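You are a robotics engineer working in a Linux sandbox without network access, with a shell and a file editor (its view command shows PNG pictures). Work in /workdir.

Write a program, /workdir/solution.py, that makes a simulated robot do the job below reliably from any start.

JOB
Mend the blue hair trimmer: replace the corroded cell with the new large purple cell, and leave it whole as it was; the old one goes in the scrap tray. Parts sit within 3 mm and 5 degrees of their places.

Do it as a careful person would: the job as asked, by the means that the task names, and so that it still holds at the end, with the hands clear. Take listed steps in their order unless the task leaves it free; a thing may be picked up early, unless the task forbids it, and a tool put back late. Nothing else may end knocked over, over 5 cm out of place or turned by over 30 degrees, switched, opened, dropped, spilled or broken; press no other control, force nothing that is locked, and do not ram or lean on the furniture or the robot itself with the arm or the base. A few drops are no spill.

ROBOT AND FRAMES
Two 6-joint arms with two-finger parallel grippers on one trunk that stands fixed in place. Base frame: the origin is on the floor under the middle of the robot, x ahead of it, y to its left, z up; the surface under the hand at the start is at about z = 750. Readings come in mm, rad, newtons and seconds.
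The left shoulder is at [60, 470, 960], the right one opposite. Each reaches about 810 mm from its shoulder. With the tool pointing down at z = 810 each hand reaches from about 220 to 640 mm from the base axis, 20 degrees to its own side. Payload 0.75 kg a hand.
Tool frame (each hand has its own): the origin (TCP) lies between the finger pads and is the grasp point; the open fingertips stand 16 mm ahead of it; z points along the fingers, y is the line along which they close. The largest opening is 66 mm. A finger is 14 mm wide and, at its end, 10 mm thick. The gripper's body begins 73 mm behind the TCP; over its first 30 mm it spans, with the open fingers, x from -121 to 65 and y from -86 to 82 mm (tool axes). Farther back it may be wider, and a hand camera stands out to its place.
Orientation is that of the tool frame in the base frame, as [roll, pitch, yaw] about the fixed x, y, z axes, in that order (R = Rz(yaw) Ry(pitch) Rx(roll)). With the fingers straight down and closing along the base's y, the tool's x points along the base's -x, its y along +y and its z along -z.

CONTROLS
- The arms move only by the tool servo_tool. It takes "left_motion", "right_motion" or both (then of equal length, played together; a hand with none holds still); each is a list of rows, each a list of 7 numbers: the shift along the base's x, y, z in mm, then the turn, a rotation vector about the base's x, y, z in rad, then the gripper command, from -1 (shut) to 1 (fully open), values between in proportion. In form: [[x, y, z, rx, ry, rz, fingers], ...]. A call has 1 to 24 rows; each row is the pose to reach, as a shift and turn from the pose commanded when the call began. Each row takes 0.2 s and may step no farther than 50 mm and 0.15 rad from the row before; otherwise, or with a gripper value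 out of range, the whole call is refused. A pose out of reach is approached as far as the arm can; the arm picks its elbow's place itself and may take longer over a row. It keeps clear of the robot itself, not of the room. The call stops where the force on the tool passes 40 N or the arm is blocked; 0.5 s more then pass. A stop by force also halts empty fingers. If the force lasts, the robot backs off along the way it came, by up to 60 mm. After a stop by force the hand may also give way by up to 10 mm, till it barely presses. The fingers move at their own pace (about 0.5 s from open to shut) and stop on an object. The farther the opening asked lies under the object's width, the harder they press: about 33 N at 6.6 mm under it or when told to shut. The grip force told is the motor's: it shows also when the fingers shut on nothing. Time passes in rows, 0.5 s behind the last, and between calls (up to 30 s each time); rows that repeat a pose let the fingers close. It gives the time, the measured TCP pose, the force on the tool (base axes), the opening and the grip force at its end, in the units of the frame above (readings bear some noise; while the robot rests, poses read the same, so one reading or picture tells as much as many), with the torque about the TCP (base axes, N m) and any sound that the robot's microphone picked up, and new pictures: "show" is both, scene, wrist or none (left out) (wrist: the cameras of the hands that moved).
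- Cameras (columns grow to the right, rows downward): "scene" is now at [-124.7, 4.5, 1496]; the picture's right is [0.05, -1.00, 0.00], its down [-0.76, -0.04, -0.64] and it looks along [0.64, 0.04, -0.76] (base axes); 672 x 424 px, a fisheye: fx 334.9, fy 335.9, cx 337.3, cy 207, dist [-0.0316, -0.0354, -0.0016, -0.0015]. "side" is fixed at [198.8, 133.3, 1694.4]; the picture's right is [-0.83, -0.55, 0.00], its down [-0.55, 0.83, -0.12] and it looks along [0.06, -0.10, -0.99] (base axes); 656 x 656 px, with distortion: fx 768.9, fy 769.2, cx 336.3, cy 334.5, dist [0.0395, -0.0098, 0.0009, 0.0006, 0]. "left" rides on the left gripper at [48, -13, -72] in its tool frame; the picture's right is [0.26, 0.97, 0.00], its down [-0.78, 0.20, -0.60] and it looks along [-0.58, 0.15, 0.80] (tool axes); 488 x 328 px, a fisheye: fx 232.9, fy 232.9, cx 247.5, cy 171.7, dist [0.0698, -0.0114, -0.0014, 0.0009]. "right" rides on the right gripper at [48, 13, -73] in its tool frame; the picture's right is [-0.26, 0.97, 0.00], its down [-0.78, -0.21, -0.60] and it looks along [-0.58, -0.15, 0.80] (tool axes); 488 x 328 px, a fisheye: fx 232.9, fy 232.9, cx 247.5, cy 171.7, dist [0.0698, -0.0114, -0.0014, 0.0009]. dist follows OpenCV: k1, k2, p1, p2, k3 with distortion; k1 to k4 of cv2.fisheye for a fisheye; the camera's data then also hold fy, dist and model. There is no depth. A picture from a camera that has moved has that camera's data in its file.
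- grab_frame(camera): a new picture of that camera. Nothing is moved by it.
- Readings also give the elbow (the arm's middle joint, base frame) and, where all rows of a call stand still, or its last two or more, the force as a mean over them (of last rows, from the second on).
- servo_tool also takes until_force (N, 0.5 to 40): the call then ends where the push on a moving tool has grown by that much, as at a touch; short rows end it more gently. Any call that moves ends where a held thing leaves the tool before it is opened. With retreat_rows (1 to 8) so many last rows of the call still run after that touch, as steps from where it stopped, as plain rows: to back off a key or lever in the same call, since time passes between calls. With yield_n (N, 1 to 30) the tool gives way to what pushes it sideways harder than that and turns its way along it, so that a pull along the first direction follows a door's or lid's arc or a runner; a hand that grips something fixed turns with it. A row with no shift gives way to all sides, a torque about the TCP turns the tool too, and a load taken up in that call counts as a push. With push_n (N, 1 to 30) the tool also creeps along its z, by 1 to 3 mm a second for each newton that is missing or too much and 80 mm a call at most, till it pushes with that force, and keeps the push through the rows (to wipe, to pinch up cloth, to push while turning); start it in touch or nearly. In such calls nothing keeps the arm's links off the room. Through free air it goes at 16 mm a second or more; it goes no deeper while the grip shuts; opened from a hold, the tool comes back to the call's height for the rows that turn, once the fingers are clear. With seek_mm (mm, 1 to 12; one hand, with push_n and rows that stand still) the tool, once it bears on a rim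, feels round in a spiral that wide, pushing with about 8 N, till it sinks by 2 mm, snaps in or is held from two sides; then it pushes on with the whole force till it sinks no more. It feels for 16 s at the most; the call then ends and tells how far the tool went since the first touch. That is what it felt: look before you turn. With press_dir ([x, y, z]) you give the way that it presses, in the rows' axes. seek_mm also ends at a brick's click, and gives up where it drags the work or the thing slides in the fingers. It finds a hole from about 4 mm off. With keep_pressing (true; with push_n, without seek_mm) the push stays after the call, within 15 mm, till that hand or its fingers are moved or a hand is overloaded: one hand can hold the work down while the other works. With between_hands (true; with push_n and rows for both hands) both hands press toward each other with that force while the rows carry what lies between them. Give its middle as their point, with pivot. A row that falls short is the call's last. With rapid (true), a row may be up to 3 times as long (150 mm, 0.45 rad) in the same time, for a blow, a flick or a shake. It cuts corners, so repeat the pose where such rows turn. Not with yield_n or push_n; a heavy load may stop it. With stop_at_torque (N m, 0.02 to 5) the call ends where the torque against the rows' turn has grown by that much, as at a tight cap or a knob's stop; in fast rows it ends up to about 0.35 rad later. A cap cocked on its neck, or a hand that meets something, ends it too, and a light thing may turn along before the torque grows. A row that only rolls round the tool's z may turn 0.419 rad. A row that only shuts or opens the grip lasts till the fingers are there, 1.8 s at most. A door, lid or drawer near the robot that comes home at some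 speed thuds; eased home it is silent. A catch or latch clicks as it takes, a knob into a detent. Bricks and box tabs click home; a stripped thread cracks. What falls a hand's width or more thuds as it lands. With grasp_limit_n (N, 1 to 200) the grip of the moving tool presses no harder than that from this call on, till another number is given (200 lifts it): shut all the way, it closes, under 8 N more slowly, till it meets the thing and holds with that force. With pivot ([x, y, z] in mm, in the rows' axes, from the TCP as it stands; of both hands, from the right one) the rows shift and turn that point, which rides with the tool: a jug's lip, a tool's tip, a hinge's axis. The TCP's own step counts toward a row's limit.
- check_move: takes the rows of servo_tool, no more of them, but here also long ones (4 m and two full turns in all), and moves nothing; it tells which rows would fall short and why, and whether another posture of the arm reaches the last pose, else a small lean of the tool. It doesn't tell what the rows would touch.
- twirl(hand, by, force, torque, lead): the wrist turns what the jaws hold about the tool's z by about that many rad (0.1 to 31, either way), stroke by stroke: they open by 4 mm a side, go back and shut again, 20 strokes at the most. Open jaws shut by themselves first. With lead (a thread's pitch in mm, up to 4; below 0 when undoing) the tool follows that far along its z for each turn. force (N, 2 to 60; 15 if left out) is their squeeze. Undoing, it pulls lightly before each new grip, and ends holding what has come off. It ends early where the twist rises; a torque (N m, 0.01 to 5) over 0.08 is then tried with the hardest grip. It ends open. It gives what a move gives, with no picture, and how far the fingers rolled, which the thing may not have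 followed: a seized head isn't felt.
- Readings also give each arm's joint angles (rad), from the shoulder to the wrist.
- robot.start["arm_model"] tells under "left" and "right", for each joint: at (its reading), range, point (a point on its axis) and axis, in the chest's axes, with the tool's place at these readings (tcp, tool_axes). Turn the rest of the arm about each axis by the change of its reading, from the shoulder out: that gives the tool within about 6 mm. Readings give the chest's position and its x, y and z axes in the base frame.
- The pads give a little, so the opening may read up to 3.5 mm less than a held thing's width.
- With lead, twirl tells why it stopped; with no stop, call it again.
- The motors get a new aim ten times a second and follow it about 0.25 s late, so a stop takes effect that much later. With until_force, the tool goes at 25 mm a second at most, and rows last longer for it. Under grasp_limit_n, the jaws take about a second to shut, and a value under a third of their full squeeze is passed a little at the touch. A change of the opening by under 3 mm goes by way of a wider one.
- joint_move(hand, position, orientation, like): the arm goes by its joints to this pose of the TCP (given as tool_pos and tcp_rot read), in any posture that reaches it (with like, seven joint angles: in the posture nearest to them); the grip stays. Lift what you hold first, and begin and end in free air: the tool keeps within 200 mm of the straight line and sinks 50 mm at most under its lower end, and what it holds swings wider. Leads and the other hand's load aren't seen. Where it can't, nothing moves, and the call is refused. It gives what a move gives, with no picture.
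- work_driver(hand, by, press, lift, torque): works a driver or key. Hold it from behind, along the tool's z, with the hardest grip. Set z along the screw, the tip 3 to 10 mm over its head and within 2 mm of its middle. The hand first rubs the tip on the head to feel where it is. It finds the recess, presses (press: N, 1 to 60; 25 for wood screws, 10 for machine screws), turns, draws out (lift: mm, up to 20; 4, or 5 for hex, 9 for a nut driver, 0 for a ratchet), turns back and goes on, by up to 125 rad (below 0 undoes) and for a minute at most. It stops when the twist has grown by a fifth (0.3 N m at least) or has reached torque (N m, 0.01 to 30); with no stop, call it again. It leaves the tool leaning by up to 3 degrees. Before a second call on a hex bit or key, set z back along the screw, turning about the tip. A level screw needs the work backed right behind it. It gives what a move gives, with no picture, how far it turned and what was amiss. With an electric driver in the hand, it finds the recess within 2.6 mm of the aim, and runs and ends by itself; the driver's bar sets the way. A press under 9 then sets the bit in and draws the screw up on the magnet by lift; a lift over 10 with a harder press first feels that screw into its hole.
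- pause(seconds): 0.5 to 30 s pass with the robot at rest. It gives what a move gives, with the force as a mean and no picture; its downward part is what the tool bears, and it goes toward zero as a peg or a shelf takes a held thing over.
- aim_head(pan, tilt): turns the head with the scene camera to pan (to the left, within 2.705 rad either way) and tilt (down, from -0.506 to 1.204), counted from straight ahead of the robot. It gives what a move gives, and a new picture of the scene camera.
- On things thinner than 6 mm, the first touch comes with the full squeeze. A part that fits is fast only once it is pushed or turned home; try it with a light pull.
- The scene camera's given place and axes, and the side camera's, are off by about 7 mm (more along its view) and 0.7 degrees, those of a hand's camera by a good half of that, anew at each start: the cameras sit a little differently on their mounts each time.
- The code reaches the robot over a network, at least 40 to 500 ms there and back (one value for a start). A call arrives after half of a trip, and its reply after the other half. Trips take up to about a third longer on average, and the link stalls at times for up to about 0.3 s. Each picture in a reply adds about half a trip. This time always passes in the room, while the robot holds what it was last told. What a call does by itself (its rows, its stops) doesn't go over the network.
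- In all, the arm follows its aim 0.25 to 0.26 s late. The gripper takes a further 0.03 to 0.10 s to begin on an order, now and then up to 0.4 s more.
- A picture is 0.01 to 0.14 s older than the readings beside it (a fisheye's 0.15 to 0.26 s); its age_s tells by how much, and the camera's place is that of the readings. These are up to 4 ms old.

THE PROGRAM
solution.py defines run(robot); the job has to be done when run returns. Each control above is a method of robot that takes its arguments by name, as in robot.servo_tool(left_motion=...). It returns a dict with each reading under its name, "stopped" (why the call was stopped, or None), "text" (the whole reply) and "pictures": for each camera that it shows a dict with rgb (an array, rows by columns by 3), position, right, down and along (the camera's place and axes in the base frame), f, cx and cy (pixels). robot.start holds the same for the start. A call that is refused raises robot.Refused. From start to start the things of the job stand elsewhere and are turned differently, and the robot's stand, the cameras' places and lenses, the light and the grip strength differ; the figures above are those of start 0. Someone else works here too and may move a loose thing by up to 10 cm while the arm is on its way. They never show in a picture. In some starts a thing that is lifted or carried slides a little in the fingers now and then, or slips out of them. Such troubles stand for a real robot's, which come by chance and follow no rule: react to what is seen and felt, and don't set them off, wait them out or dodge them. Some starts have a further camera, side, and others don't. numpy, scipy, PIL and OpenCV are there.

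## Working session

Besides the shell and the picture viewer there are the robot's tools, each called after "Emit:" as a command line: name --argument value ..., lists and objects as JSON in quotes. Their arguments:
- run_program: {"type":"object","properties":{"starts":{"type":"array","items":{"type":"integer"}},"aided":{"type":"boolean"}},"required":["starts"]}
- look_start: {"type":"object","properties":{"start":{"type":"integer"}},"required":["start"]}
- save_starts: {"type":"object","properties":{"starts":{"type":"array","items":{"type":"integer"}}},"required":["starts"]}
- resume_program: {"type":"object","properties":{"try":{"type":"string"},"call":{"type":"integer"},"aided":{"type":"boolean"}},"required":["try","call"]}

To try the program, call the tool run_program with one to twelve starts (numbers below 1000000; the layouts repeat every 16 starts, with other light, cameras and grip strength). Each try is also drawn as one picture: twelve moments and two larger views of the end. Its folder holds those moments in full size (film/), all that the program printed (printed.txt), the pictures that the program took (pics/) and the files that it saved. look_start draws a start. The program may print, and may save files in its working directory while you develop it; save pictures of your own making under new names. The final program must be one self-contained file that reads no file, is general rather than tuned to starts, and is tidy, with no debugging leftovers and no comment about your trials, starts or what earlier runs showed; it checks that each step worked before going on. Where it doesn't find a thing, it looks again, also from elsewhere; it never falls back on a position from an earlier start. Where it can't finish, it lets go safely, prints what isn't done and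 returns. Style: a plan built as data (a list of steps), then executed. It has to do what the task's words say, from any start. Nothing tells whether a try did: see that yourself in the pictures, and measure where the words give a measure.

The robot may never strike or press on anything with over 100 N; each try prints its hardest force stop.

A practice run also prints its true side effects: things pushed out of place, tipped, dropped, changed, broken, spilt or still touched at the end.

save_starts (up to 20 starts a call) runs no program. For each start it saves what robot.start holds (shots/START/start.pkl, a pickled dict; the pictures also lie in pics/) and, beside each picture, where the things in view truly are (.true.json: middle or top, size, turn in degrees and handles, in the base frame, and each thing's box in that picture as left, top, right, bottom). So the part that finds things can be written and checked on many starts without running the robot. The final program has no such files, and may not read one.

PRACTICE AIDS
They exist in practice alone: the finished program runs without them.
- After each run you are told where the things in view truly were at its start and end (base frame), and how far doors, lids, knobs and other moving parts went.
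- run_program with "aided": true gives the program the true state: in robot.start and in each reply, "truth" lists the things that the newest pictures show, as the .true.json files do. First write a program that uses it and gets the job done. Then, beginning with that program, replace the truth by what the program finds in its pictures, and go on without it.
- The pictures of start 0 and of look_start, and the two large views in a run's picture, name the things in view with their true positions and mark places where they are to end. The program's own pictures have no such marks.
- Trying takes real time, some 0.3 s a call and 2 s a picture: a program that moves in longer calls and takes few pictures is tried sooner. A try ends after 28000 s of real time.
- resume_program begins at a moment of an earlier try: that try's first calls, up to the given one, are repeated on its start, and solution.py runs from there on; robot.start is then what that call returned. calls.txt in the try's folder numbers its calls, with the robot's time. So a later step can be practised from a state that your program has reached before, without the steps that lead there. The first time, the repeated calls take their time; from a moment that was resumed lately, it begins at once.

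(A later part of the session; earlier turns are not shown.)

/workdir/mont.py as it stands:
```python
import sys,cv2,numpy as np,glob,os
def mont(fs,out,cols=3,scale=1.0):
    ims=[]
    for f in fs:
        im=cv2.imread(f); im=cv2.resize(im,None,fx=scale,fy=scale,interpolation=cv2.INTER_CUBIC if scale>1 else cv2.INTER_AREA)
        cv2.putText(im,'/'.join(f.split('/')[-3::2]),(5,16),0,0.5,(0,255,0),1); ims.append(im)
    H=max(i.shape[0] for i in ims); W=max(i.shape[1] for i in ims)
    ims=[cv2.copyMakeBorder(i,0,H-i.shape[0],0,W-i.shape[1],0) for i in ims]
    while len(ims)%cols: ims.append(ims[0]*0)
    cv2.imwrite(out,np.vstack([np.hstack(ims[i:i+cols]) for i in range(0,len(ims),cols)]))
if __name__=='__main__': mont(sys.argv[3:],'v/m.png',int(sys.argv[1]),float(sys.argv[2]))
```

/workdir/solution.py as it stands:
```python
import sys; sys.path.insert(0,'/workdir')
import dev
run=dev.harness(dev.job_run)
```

```bash
cd /workdir && head -150 runs/026_start13/out.txt | cut -c1-165
```

```text
STEP survey log 0 t 0.0
[8] see r closed 0.97/158 at [384.7 -24.3 753. ] -87.3 d=[ 0.9 -3.9  3. ] [-2.4  0.2 -2.3] err=[0. 0. 0.] [0. 0. 0.]
STEP take_cover_off log 8 t 14.0
[12] see l closed 0.81/67 at [392.6 -22.  753. ] -84.6 d=[-1.7  4.5  3. ] [ 0.6 -2.8  1.8] err=[0. 0. 0.] [0. 0. 0.]
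[14] see l closed 0.81/108 at [391.7 -21.2 751.8] -84.7 d=[-0.3  2.8  1.8] [ 1.1 -0.8  1.1] err=[-1.  -3.1  2.1] [ 2.1  0.1 -1.1]
[21] see l closed 0.86/112 at [390.7 -21.8 751.4] -83.3 d=[0.4 0.5 1.4] [-0.1 -1.1  1. ] err=[-3.1 -3.9  1.4] [ 2.4 -0.2 -0.3]
[25] at grasp l t=45.3 e=[-0.3  1.4 -0.1] [-0.2 -0.1 -0.5] F=[-2.  -2.  -3.1] w=65.6 m=0.21
[26] gripped l t=46.9 e=[-0.5  1.   0.6] [-0.2 -0.1 -0.4] F=[-2.1 -2.7  0.7] w=41.6 m=0.21
[28] see r closed 0.97/150 at [387.6 -20.4 750.4] -82.3 d=[-1.1 -2.4  0.4] [-1.4  0.2  1.6] err=[ 2.   3.3 -2.9] [ 0.1 -1.9  3.3]
[30] see r closed 0.91/181 at [390.3 -21.6 751.2] -83.9 d=[0.5 0.3 1.2] [-0.6  0.5 -0.1] err=[ 2.4  2.6 -3.1] [-0.1 -2.6  1.9]
[33] see r closed 0.95/189 at [390.3 -20.8 751.5] -83.9 d=[-0.4  0.3  1.5] [-1.   0.9 -0.1] err=[ 1.7  3.2 -4.2] [-0.3 -3.   2. ]
[37] at grasp r t=64.4 e=[ 0.6 -0.4 -0.6] [-0.2 -0.1 -0.1] F=[ 0.3 -0.7  0.1] w=66.0 m=0.40
[38] gripped r t=66.6 e=[ 0.7  0.1 -0.6] [-0.3  0.  -0.3] F=[ 0.9 -1.7  4.1] w=45.0 m=0.40
[40] !! t=69.4 ['heard: pop']
[40] pull 4 r t=69.4 e=[ 0.5 -2.  -0.2] [-0.7 -0.5 -0.7] F=[-4.1  2.6 -5.3] w=45.0 m=0.40
[41] pull 8 r t=70.9 e=[ 1.6 -1.7  6. ] [-0.4 -0.3  0.2] F=[-2.5  2.8 -2.7] w=45.0 m=0.41
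[42] pull 12 r t=72.2 e=[ 0.   1.4 13.2] [ 0.2 -0.  -0. ] F=[-1.3  2.2 -2.3] w=45.0 m=0.42
[43] pull 17 r t=73.4 e=[ 0.7  0.  16. ] [-0.1 -0.1  0. ] F=[-4.4  5.2 -3.2] w=45.0 m=0.43
[44] pull 24 r t=74.8 e=[ 2.6 -0.9 20.6] [-0.2 -0.7 -0.1] F=[-0.8  1.9 -2.8] w=45.0 m=0.44
[45] pull 45.0 r t=76.7 e=[ 0.6  0.7 43.8] [ 0.  -0.3  0.2] F=[-1.   0.3 -3.1] w=45.0 m=0.48
[53] held r cover 0.93/161 d=[-0.1 -0.1  1. ] [ 0.1 -0.2  0. ] w=45.0
[53] plan r cost 2.1 grasp [-13.8   0.1  29.6] axis [-4.8 -0.  -8.8] roll 0.0 goal [511.2 -59.9 740.3] -94
[55] held r cover 0.91/159 d=[-0.  -0.1 -0. ] [-0.3  0.2 -0. ] w=45.0
[57] lower 8 r t=97.8 e=[ 2.  -0.2  5.5] [-0.2 -0.3 -0.3] F=[ 3.4 -5.4  1.7] w=45.0 m=0.21
[58] lower 5 r t=99.0 e=[1.9 0.1 3.4] [-0.2 -0.3 -0.4] F=[ 3.8 -3.6  1.6] w=45.0 m=0.21
[59] lower 2 r t=100.3 e=[ 0.  -0.3  0.2] [ 0.  -0.3  0. ] F=[ 4.2 -4.4  1.3] w=45.0 m=0.20
[60] lower -1 r t=101.5 e=[-0.9 -1.7 -0.9] [-0.2  0.1  0.3] F=[-0.8  1.4  1. ] w=45.0 m=0.20
[61] lower -4 r t=102.7 e=[-1.2 -0.1 -2.2] [ 0.   0.2 -0.3] F=[ 3.  -3.5  3.4] w=45.0 m=0.19
[62] lower -7 r t=104.0 e=[-2.3  0.9 -3.1] [ 0.2  0.3 -0.1] F=[ 4.6 -7.2  6.1] w=45.0 m=0.19
[67] see r cover 0.99/147 at [512.5 -58.  735.8] -93.8 d=[-1.9  1.2 -4.5] [-0.4 -0.9 -0.1] err=[ 1.2  3.  -5.6] [-0.6 -3.3  2. ]
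STEP scrap_old_cell log 67 t 110.8
[72] see l loaded 0.69/208 at [390.3 -21.4 750.6] -85.9 d=[0.2 0.3 0.6] [ 3.3  0.6 -2.1] err=[-0.4 -4.2  1.3] [ 2.9 -0.2 -1.7]
[74] see l loaded 0.74/339 at [389.2 -21.6 752.2] -84.8 d=[ 0.1 -0.7  2.2] [ 0.8  1.5 -0.4] err=[-1.5 -4.   0.9] [ 2.7  0.2 -0.4]
[81] see l loaded 0.73/377 at [389.9 -21.6 750.5] -84.5 d=[-0.2 -0.   0.5] [-0.1  1.  -0. ] err=[-0.7 -3.3 -1.4] [ 1.8  0.4 -0.3]
[85] at grasp l t=158.6 e=[-0.3  0.3 -0.4] [-0.2  0.  -0.3] F=[-4.8 -3.1 -3.2] w=65.5 m=0.22
[86] gripped l t=160.3 e=[ 0.2  1.6 -0.4] [-0.1 -0.1 -0.2] F=[-3.2 -4.7  0.3] w=44.7 m=0.22
[88] see r loaded 0.94/263 at [386.  -20.5 752.6] -85.5 d=[-1.7 -3.8  2.6] [-0.7  0.3 -1. ] err=[ 0.8  2.7 -1.5] [-0.2 -3.4  2.4]
[91] see r loaded 0.91/275 at [387.5 -21.3 750.6] -84.8 d=[-0.5 -1.4  0.6] [-0.8 -0.5 -0. ] err=[ 3.7  2.  -3.6] [-0.4 -4.   3. ]
[98] see r loaded 0.87/290 at [387.7 -21.7 751.2] -84.9 d=[-0.  -1.   1.2] [-0.6 -0.1 -0.2] err=[ 5.5  1.5 -4.4] [-0.1 -3.3  3.1]
[100] at grasp r t=182.8 e=[0.2 0.1 0.2] [ 0.2  0.  -0.3] F=[-1.3  2.7 -3.3] w=18.9 m=0.47
[101] gripped r t=184.4 e=[0.1 0.2 0.6] [ 0.3 -0.1 -0.2] F=[-1.8  2.3 -0.2] w=16.6 m=0.47
[103] pull 4 r t=187.1 e=[ 0.  -0.7  1.4] [-0.2 -0.2  0.1] F=[-1.7  0.2 -1.2] w=16.6 m=0.47
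[104] !! t=188.3 ['heard: pop']
[104] pull 8 r t=188.3 e=[ 0.5 -1.3  8.4] [ 0.1 -0.1  0.1] F=[-5.6  4.5 -2.9] w=16.6 m=0.49
[105] pull 12 r t=189.6 e=[ 2.4  1.6 12.2] [ 0.2 -0.3 -0.2] F=[-0.9  0.4 -2.8] w=16.6 m=0.50
[106] pull 17 r t=190.8 e=[ 1.   0.5 18.5] [0.  0.2 0.2] F=[-0.6  1.2 -3.1] w=16.6 m=0.51
[107] pull 24 r t=192.0 e=[ 1.8  0.5 23.7] [-0.   0.   0.2] F=[-0.8  0.7 -3.8] w=16.6 m=0.52
[108] pull 45.0 r t=193.6 e=[ 1.6  1.3 45.6] [-0.  -0.1  0.1] F=[-0.6 -0.  -3.3] w=16.6 m=0.56
[116] held r corroded 0.91/59 d=[-1.8  0.7  0.4] [-0.   1.7 -0.5] w=16.3
[119] see r scrap 0.96/85 at [ 388.9 -236.8  742.8] 89.3 d=[ 0.7 -6.4 -7.2] [-1.2  0.1 -0.7] err=[ 6.5  1.6 -5.4] [-0.2 -2.7  3.1]
[121] held r corroded 0.83/55 d=[ 0.   0.2 -0.2] [-0.   0.1  0.7] w=16.3
[123] lower 8 r t=223.9 e=[ 1.  -0.1  5.9] [ 0.   0.1 -0.1] F=[ 0.8 -1.3  0.5] w=16.3 m=0.60
[124] lower 5 r t=225.2 e=[ 1.  -0.2  5.7] [ 0.1 -0.1 -0.1] F=[1.4 1.1 6.2] w=16.3 m=0.60
[125] lower 2 r t=226.4 e=[ 1.1 -0.4  5.4] [-0.1  0.  -0.2] F=[0.2 1.8 8.5] w=16.3 m=0.60
[130] see r corroded 0.89/50 at [ 389.9 -235.6  769. ] 88.5 d=[ 1.4 -3.3  6. ] [-0.1 -1.9 -1. ] err=[4.9 1.4 1.6] [-0.1 -2.3  3.3]
STEP fit_new_cell log 130 t 233.2
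[130] plan l cost 0.8 grasp [-20.    0.    9.2] axis [ 4.3 -0.  -9. ] roll 0 goal [393.4 -73.7 763. ] -85
[135] see l new 0.96/53 at [316.2 -16.2 755.8] -111.1 d=[ 2.7  2.2 -3.2] [-0.  -0.6 -1.1] err=[-0.4 -3.5 -2. ] [ 1.3  0.4 -0.2]
[138] see l new 0.94/73 at [317.5 -14.3 760.4] -111.0 d=[-2.   0.6  1.4] [ 0.   0.1 -0. ] err=[-0.5 -3.3  0.1] [ 1.3  0.4 -0.2]
[145] see l new 0.92/91 at [318.1 -14.5 759.6] -110.5 d=[-0.6  0.6  0.6] [0.  1.2 0.3] err=[-1.  -4.1 -0.7] [ 1.8 -0.1  0.1]
[149] at grasp l t=263.1 e=[ 0.  -0.7  0.5] [-0.2  0.1  0. ] F=[-2.4 -5.1 -0.1] w=31.8 m=0.43
[150] gripped l t=264.7 e=[ 0.4 -1.3  0.3] [-0.5  0.1  0.3] F=[-2.9 -4.8  0.2] w=16.4 m=0.43
[152] held l new 0.99/70 d=[ 0.7 -0.2 -0.8] [ 0.  -0.9  0.1] w=16.4
[154] see l empty 0.52/86 at [384.7 -25.3 758.8] -85.1 d=[ 3.4 -4.2  8.8] [-1.  -3.5 -0.4] err=[-1.3 -4.4 -0.9] [ 1.7 -0.5 -0.2]
Trouble: the trimmer isn't where it was
[156] plan l cost 0.2 grasp [-20.5   0.2  10.2] axis [ 4.2 -0.  -9.1] roll 0.0 goal [372.3 -53.8 759. ] -85
[158] held l new 0.82/58 d=[-0.5 -0.1 -0.3] [ 0.   3.1 -0.5] w=16.4
[160] lower 8 l t=283.3 e=[-1.6 -1.1 15.1] [-0.4  0.5 -0. ] F=[ 4.1  1.5 10.5] w=16.4 m=0.32
[165] see l new 0.86/51 at [377.5 -58.4 770.1] -74.9 d=[ 5.1  4.7 11.1] [-0.1  0.6  9.8] err=[-1.3 -4.4 -0.9] [ 1.7 -0.5 -0.2]
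[172] see l closed 0.15/17 at [387.5 441.7 760.4] 173.5 d=[ 7.9 18.9 10.4] [-0.4 -1.2 -1.5] err=[-2.2 -3.6 -9. ] [ 2.1 -0.3 -0.7]
[176] see r closed 0.30/52 at [ 518.6 -635.8  756.8] 90.9 d=[ 15.2 -12.3   6.8] [-0.7  0.4 -4.1] err=[2.5 0.6 1.5] [-0.2 -2.3  4. ]
[179] see r closed 0.19/28 at [ 187.  -610.2  754.8] 93.3 d=[14.3 10.5  4.8] [-0.3 -0.3  3.3] err=[2.5 0.6 1.5] [-0.2 -2.3  4. ]
[185] see r closed 0.87/139 at [512.6 -60.9 743.1] -92.4 d=[-2.7  5.9 -6.9] [-0.8 -0.2  2.6] err=[2.5 0.6 1.5] [-0.2 -2.3  4. ]
[185] plan r cost 0.0 grasp [-1.9  0.  11. ] axis [-2.5  0.  -9.7] roll 0 goal [ 507.2 -114.   763. ] -94
[187] see r new 0.87/62 at [373.4 -57.6 781.3] -74.2 d=[-0.6 -2.5 22.3] [0.  1.2 1.3] err=[-0.9 -0.4  8.3] [-0.1 -2.9  2.8]
[190] see r new 0.90/75 at [374.8 -56.5 763.9] -75.9 d=[-1.2  0.3  4.9] [ 0.   5.  -1.5] err=[ -0.1  -0.1 -12.4] [-0.6 -3.5  2.5]
[197] see r new 0.76/81 at [373.8 -54.7 759.4] -75.9 d=[-2.4  0.3  0.4] [-0.   2.6 -0.5] err=[ -1.1   1.6 -15.2] [-3.4 -4.4  2.7]
[200] at grasp r t=370.0 e=[ 0.5  0.1 -0.5] [ 0.3 -0.1 -0.2] F=[ 3.2 -3.6  1.9] w=31.2 m=0.46
[201] gripped r t=371.6 e=[-0.4  1.1 -0.7] [ 0.1 -0.1 -0.1] F=[ 1.9 -3.9  2. ] w=16.6 m=0.46
[203] held r new 0.85/55 d=[-0.6  0.4  0.2] [-0.   0.9 -1. ] w=16.6
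[205] see r closed 0.63/50 at [520.3 -57.1 746.4] -94.1 d=[-4.1  8.3 -3.6] [ 3.8 -3.  -0.3] err=[ -1.6   2.5 -15.4] [-5.  -5.   2.8]
[207] see r closed 1.00/91 at [506.4 -67.  726.8] -92.5 d=[  8.9  -7.  -23.2] [ 0.6 -4.2  0.7] err=[ -4.   -1.1 -11.7] [-4.6 -3.3  4.2]
[208] held r new 0.86/57 d=[-0.4  0.   1.3] [-0.   1.1 -0.2] w=16.6
[214] in 12 r t=390.6 e=[-2.7  3.4 23.9] [ 1.5  0.8 -0.1] F=[-3.5  4.  14.6] w=16.6 m=0.28
[215] in 9 r t=391.8 e=[-2.7  3.9 23.8] [ 0.9  1.1 -0. ] F=[ 5.5 -7.4 14.3] w=16.6 m=0.27
[216] in 6 r t=392.9 e=[-3.6  5.2 23.8] [ 1.2  1.5 -0.2] F=[ 3.9 -3.9 19.5] w=16.6 m=0.27
[217] in 3 r t=394.4 e=[-4.2  6.1 23.6] [ 1.5  1.5 -0.3] F=[ 7.  -8.3 22.3] w=16.6 m=0.27
[218] in 0 r t=395.8 e=[-4.8  6.8 23.7] [ 1.5  1.6 -0.1] F=[ 6.7 -6.5 22.6] w=16.6 m=0.27
[219] press 4 r t=397.6 e=[-5.5  7.1 23.3] [2.  1.3 0.2] F=[ 4.6 -5.8 29.2] w=16.6 m=0.27
[220] press 8 r t=399.2 e=[-5.6  7.2 23.1] [2.5 0.9 0.6] F=[ 1.3 -3.4 35.2] w=16.6 m=0.27
[221] !! t=400.8 ['stops so far: 1, the hardest at 41 N', 'stopped in row 4 (right hand): the force on the tool passed its limit at 41 N (the readings are from after
Trouble: stopped in row 4 (right hand): the force on the tool passed its limit at 41 N (the readings are from after the stop); the commanded pose is now the measured
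[224] plan r cost 1.2 grasp [-1.2 -0.4  9.4] axis [-2.1 -0.  -9.8] roll 0.0 goal [377.1 -93.1 759. ] -92
[226] held r new 0.89/57 d=[-0.1  0.3  3.7] [-0.   0.5  0.9] w=16.6
[228] lower 8 r t=412.4 e=[-3.2  4.6 25.6] [ 1.2  1.2 -0.1] F=[ 4.2 -3.7 14.1] w=16.6 m=0.51
[233] see r new 0.89/58 at [385.7 -85.  779.8] -99.6 d=[-8.4  8.3 20.8] [-0.  -0.8 -7.8] err=[-2.6 -0.5  8.4] [-1.1 -3.3  3.9]
[238] see r closed 0.82/126 at [509.8 -60.4 731. ] -89.1 d=[ -4.5   4.9 -19. ] [-0.1 -0.3  2.3] err=[ -6.1  -4.6 -11.2] [-0.3 -3.5  5.7]
[238] plan r cost 0.5 grasp [-1.9  0.  11. ] axis [-2.5  0.  -9.7] roll 0 goal [ 508.6 -113.9  763. ] -90
[240] see r new 0.88/60 at [380.1 -89.4 778.4] -98.0 d=[ 0.9 -1.4 19.4] [-0.  -1.2 -0. ] err=[-7.9 -6.2  7.5] [-0.2 -3.7  5.2]
[243] see r new 0.80/66 at [380.9 -89.  763. ] -98.2 d=[-0.3  0.3  4. ] [ 0.  -3.7  0. ] err=[ -7.4  -5.8 -11.3] [-0.4 -3.8  5.2]
[248] see r new 0.69/72 at [379.8 -88.1 754.1] -98.6 d=[ 0.1 -1.  -4.9] [ 0.  -4.1 -0.5] err=[ -7.5  -6.1 -15. ] [ 1.3 -4.   5.4]
[252] at grasp r t=455.6 e=[-1.1  0.4 -1. ] [ 0.   0.2 -0.3] F=[-4.7  3.9 -2.4] w=31.7 m=0.46
[253] gripped r t=457.1 e=[-1.1  0.4 -0.8] [0.1 0.3 0. ] F=[-2.3  1.5  0.4] w=16.6 m=0.47
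[255] held r new 0.86/56 d=[2.4 0.7 2. ] [ 0.  -9.9  0.3] w=16.6
[257] see r closed 0.99/70 at [507.1 -59.2 731.9] -90.1 d=[ -2.4  -1.4 -18.1] [ 0.5  1.3 -0.3] err=[ -7.2  -6.1 -13.3] [ 2.5 -3.8  5.2]
[259] see r closed 0.99/103 at [508.4 -57.7 748.8] -90.3 d=[-2.4  0.9 -1.2] [ 0.3  2.9 -0.1] err=[-6.6 -6.9  3.3] [ 3.3 -3.8  5. ]
[260] held r new 0.83/53 d=[-0.2 -0.2 -1.8] [ 0.   4.6 -1.1] w=16.6
[266] in 12 r t=473.5 e=[-1.8  3.  24.3] [0.5 0.7 0. ] F=[ 0.4  0.5 11.8] w=16.6 m=0.25
[267] in 9 r t=474.7 e=[-2.5  4.1 23.8] [ 0.8  0.9 -0.1] F=[ 4.4 -4.8 18.9] w=16.6 m=0.25
[268] in 6 r t=475.9 e=[-3.6  4.8 23.8] [1.3 1.2 0.1] F=[ 2.6 -1.9 21.7] w=16.6 m=0.25
[269] in 3 r t=477.3 e=[-4.5  6.  23.4] [ 1.8  1.4 -0.1] F=[ 3.8 -3.1 22.9] w=16.6 m=0.25
[270] in 0 r t=478.8 e=[-4.5  5.9 23.5] [ 1.8  1.5 -0.1] F=[ 4.1 -1.8 23.3] w=16.6 m=0.25
[271] press 4 r t=480.4 e=[-4.6  5.9 23. ] [2.4 0.8 0.3] F=[ 3.4 -7.1 28.3] w=16.6 m=0.25
[272] press 8 r t=482.0 e=[-4.7  5.6 22.2] [3.  0.2 0.7] F=[-2.7  2.2 32. ] w=16.8 m=0.25
[273] press 12 r t=483.6 e=[-4.7  5.5 21.3] [ 3.5 -0.5  0.8] F=[-1.4 -1.4 32.2] w=16.8 m=0.25
[274] !! t=485.6 ['stops so far: 2, the hardest at 41 N', 'stopped in row 4 (right hand): the force on the tool passed its limit at 41 N (the readings are from after
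Trouble: stopped in row 4 (right hand): the force on the tool passed its limit at 41 N (the readings are from after the stop); the commanded pose is now the measured
[277] plan r cost 1.2 grasp [-3.4 -0.5 11.2] axis [-3.4 -0.1 -9.4] roll 0.0 goal [376.3 -99.3 759. ] -88
[279] held r new 0.90/56 d=[-0.2 -0.   2.8] [-0.   8.  -0.2] w=16.5
[281] lower 8 r t=497.4 e=[-4.4  7.3 25.1] [ 1.8  1.6 -0.1] F=[0.3 1.8 7.7] w=16.5 m=0.49
[286] see r new 0.84/53 at [385.7 -87.7 779.8] -90.4 d=[-11.3   9.7  20.8] [-0.  -0.8 -2.2] err=[-7.2 -7.6  6.1] [ 1.8 -4.   4.8]
[291] see r closed 0.84/127 at [510.  -56.8 729.1] -86.8 d=[ -8.2   5.9 -20.9] [0.4 2.3 2.8] err=[-11.9 -13.9 -13.3] [ 2.4 -4.   5.4]
[291] plan r cost 1.1 grasp [1.  0.  9.2] axis [-4.3  0.  -9. ] roll 0 goal [ 510.4 -114.4  763. ] -87
[293] see r new 0.68/44 at [376.5 -93.9 775.5] -91.8 d=[-0.3 -3.8 16.5] [-0.  -1.  -1.5] err=[-13.6 -14.4   7.7] [ 0.2 -3.9  4.9]
[296] see r new 0.83/73 at [379.1 -96.4 765.9] -90.8 d=[1.8 1.5 6.9] [-0.  -1.7  1.4] err=[-12.4 -13.9  -5.7] [-1.2 -4.2  5. ]
[300] see r new 0.55/62 at [379.5 -95.3 760.9] -90.1 d=[0.5 1.  1.9] [ 0.  -2.   1.2] err=[-13.2 -12.9 -12. ] [-0.1 -4.7  4.8]
[304] at grasp r t=541.0 e=[-1.8 -0.1  1.5] [0.1 0.6 0.5] F=[-3.2  2.2 -2.8] w=31.5 m=0.38
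[305] gripped r t=542.7 e=[-1.3 -0.3  1.7] [-0.2  0.6  0.2] F=[-2.9  2.4  0. ] w=16.9 m=0.39
[307] held r new 0.89/65 d=[0.8 0.3 1. ] [ -0.  -13.3  -0.2] w=16.9
[309] see r closed 0.93/55 at [506.7 -61.3 733.6] -87.3 d=[ -1.   -2.3 -16.4] [ 1.  -1.7  0.2] err=[-13.2 -12.9 -12. ] [-0.1 -4.7  4.8]
[311] see r closed 1.00/90 at [507.2 -58.8 747.6] -87.7 d=[-1.2  0.2 -2.4] [0.7 2.5 0.2] err=[-12.1 -14.    1.1] [ 2.1 -3.8  4.2]
[312] held r new 0.85/55 d=[0.  0.1 0.1] [-0.  -2.1  2.2] w=16.9
[318] in 12 r t=558.7 e=[-3.5  3.3 23.6] [ 0.5  1.1 -0.3] F=[ 1.4 -1.3 15.7] w=16.9 m=0.29
[319] in 9 r t=559.9 e=[-3.7  3.7 23.3] [ 0.5  1.2 -0.3] F=[ 4.3 -5.1 18.1] w=16.9 m=0.29
[320] in 6 r t=561.1 e=[-3.9  4.1 23.3] [ 0.5  1.4 -0.3] F=[ 5.1 -7.2 20.4] w=16.9 m=0.29
[321] in 3 r t=562.6 e=[-4.7  5.  23.4] [ 0.9  1.7 -0.3] F=[ 4.6 -9.1 21.2] w=16.9 m=0.29
[322] in 0 r t=564.0 e=[-4.8  5.1 23.4] [ 0.8  1.7 -0.4] F=[ 4.1 -8.6 21. ] w=16.9 m=0.29
[323] press 4 r t=565.6 e=[-5.1  5.3 23. ] [1.6 1.2 0.2] F=[ 1.6 -4.3 30.3] w=16.9 m=0.29
[324] !! t=567.3 ['stops so far: 3, the hardest at 43 N', 'stopped in row 4 (right hand): the force on the tool passed its limit at 43 N (the readings are from after
Trouble: stopped in row 4 (right hand): the force on the tool passed its limit at 43 N (the readings are from after the stop); the commanded pose is now the measured
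[327] plan r cost 1.0 grasp [ 2.3 -0.5  7.7] axis [-6.6  0.2 -7.5] roll 0.0 goal [ 500.  -250.3  759. ] -87
[329] held r new 0.94/66 d=[ 0.  -0.4  0.7] [-0.   0.2 -0.9] w=16.9
[331] lower 8 r t=578.3 e=[-1.4  4.2 18.5] [ 1.   0.6 -0.2] F=[0.  0.9 1.2] w=16.9 m=0.42
[336] see r new 1.00/59 at [ 505.5 -247.2  768.4] -88.1 d=[-2.9  5.6  9.4] [-0.  -0.2 -0.9] err=[-12.2 -14.    5. ] [ 0.6 -3.8  4.1]
[342] see r closed 0.90/111 at [519.  -60.2 740. ] -89.7 d=[ -2.2  16.4 -10. ] [ 2.7  0.2 -2.7] err=[-16.2 -17.1  -1.7] [ 0.7 -3.9  4.8]
[342] plan r cost 1.3 grasp [1.  0.  9.2] axis [-4.3  0.  -9. ] roll 0 goal [ 506.1 -115.4  763. ] -87
[345] see r new 0.97/65 at [ 486.1 -255.5  772.2] -85.4 d=[  5.2 -14.8  13.2] [-0.   0.2  2.1] err=[-26.9 -20.    8.9] [ 0.5 -1.7  7.1]
[348] see r new 0.92/76 at [ 501.7 -249.7  758. ] -88.3 d=[-0.   1.1 -1. ] [ 0.   0.4 -0.6] err=[-15.3 -14.3  -3.4] [-0.1 -3.1  4.9]
[355] see r new 0.90/94 at [ 500.1 -249.9  758.8] -88.2 d=[ 0.1 -0.5 -0.2] [ 0.   0.2 -0.2] err=[-17.6 -14.2  -2.5] [-0.4 -4.9  5. ]
[359] at grasp r t=630.4 e=[ 0.8  0.3 -0.4] [ 0.  -0.3  0. ] F=[ 0.4  1.1 -1.8] w=31.5 m=0.41
```

```bash
cd /workdir && python mont.py 2 0.8 runs/026_start13/ov/{154_empty,072_loaded,081_loaded,012_closed}.jpg; for d in runs/012_*; do stat -c '%n %w %y' $d/log.pkl $d/solution.py | cut -c1-120; done | head -8; tail -5 runs/026_start13/calls.txt | cut -c1-200
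```

```text
runs/012_start1/log.pkl 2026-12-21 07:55:42.017930662 +0000 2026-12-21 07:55:42.045930663 +0000
runs/012_start1/solution.py 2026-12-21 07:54:15.953927696 +0000 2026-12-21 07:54:15.958204896 +0000
runs/012_start10/log.pkl 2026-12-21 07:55:17.529929818 +0000 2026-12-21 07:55:17.549929819 +0000
runs/012_start10/solution.py 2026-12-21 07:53:33.385926229 +0000 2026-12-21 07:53:33.390405373 +0000
runs/012_start2/log.pkl 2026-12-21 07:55:54.233931083 +0000 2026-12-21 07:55:54.253931084 +0000
runs/012_start2/solution.py 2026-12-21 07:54:16.369927710 +0000 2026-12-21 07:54:16.374273354 +0000
runs/012_start5/log.pkl 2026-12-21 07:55:53.025931042 +0000 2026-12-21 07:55:53.041931042 +0000
runs/012_start5/solution.py 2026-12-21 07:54:18.253927775 +0000 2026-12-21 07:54:18.261927776 +0000
501 856.8 s servo_tool
502 857.1 s grab_frame
503 859.0 s servo_tool
504 864.0 s servo_tool
505 865.1 s joint_move
```

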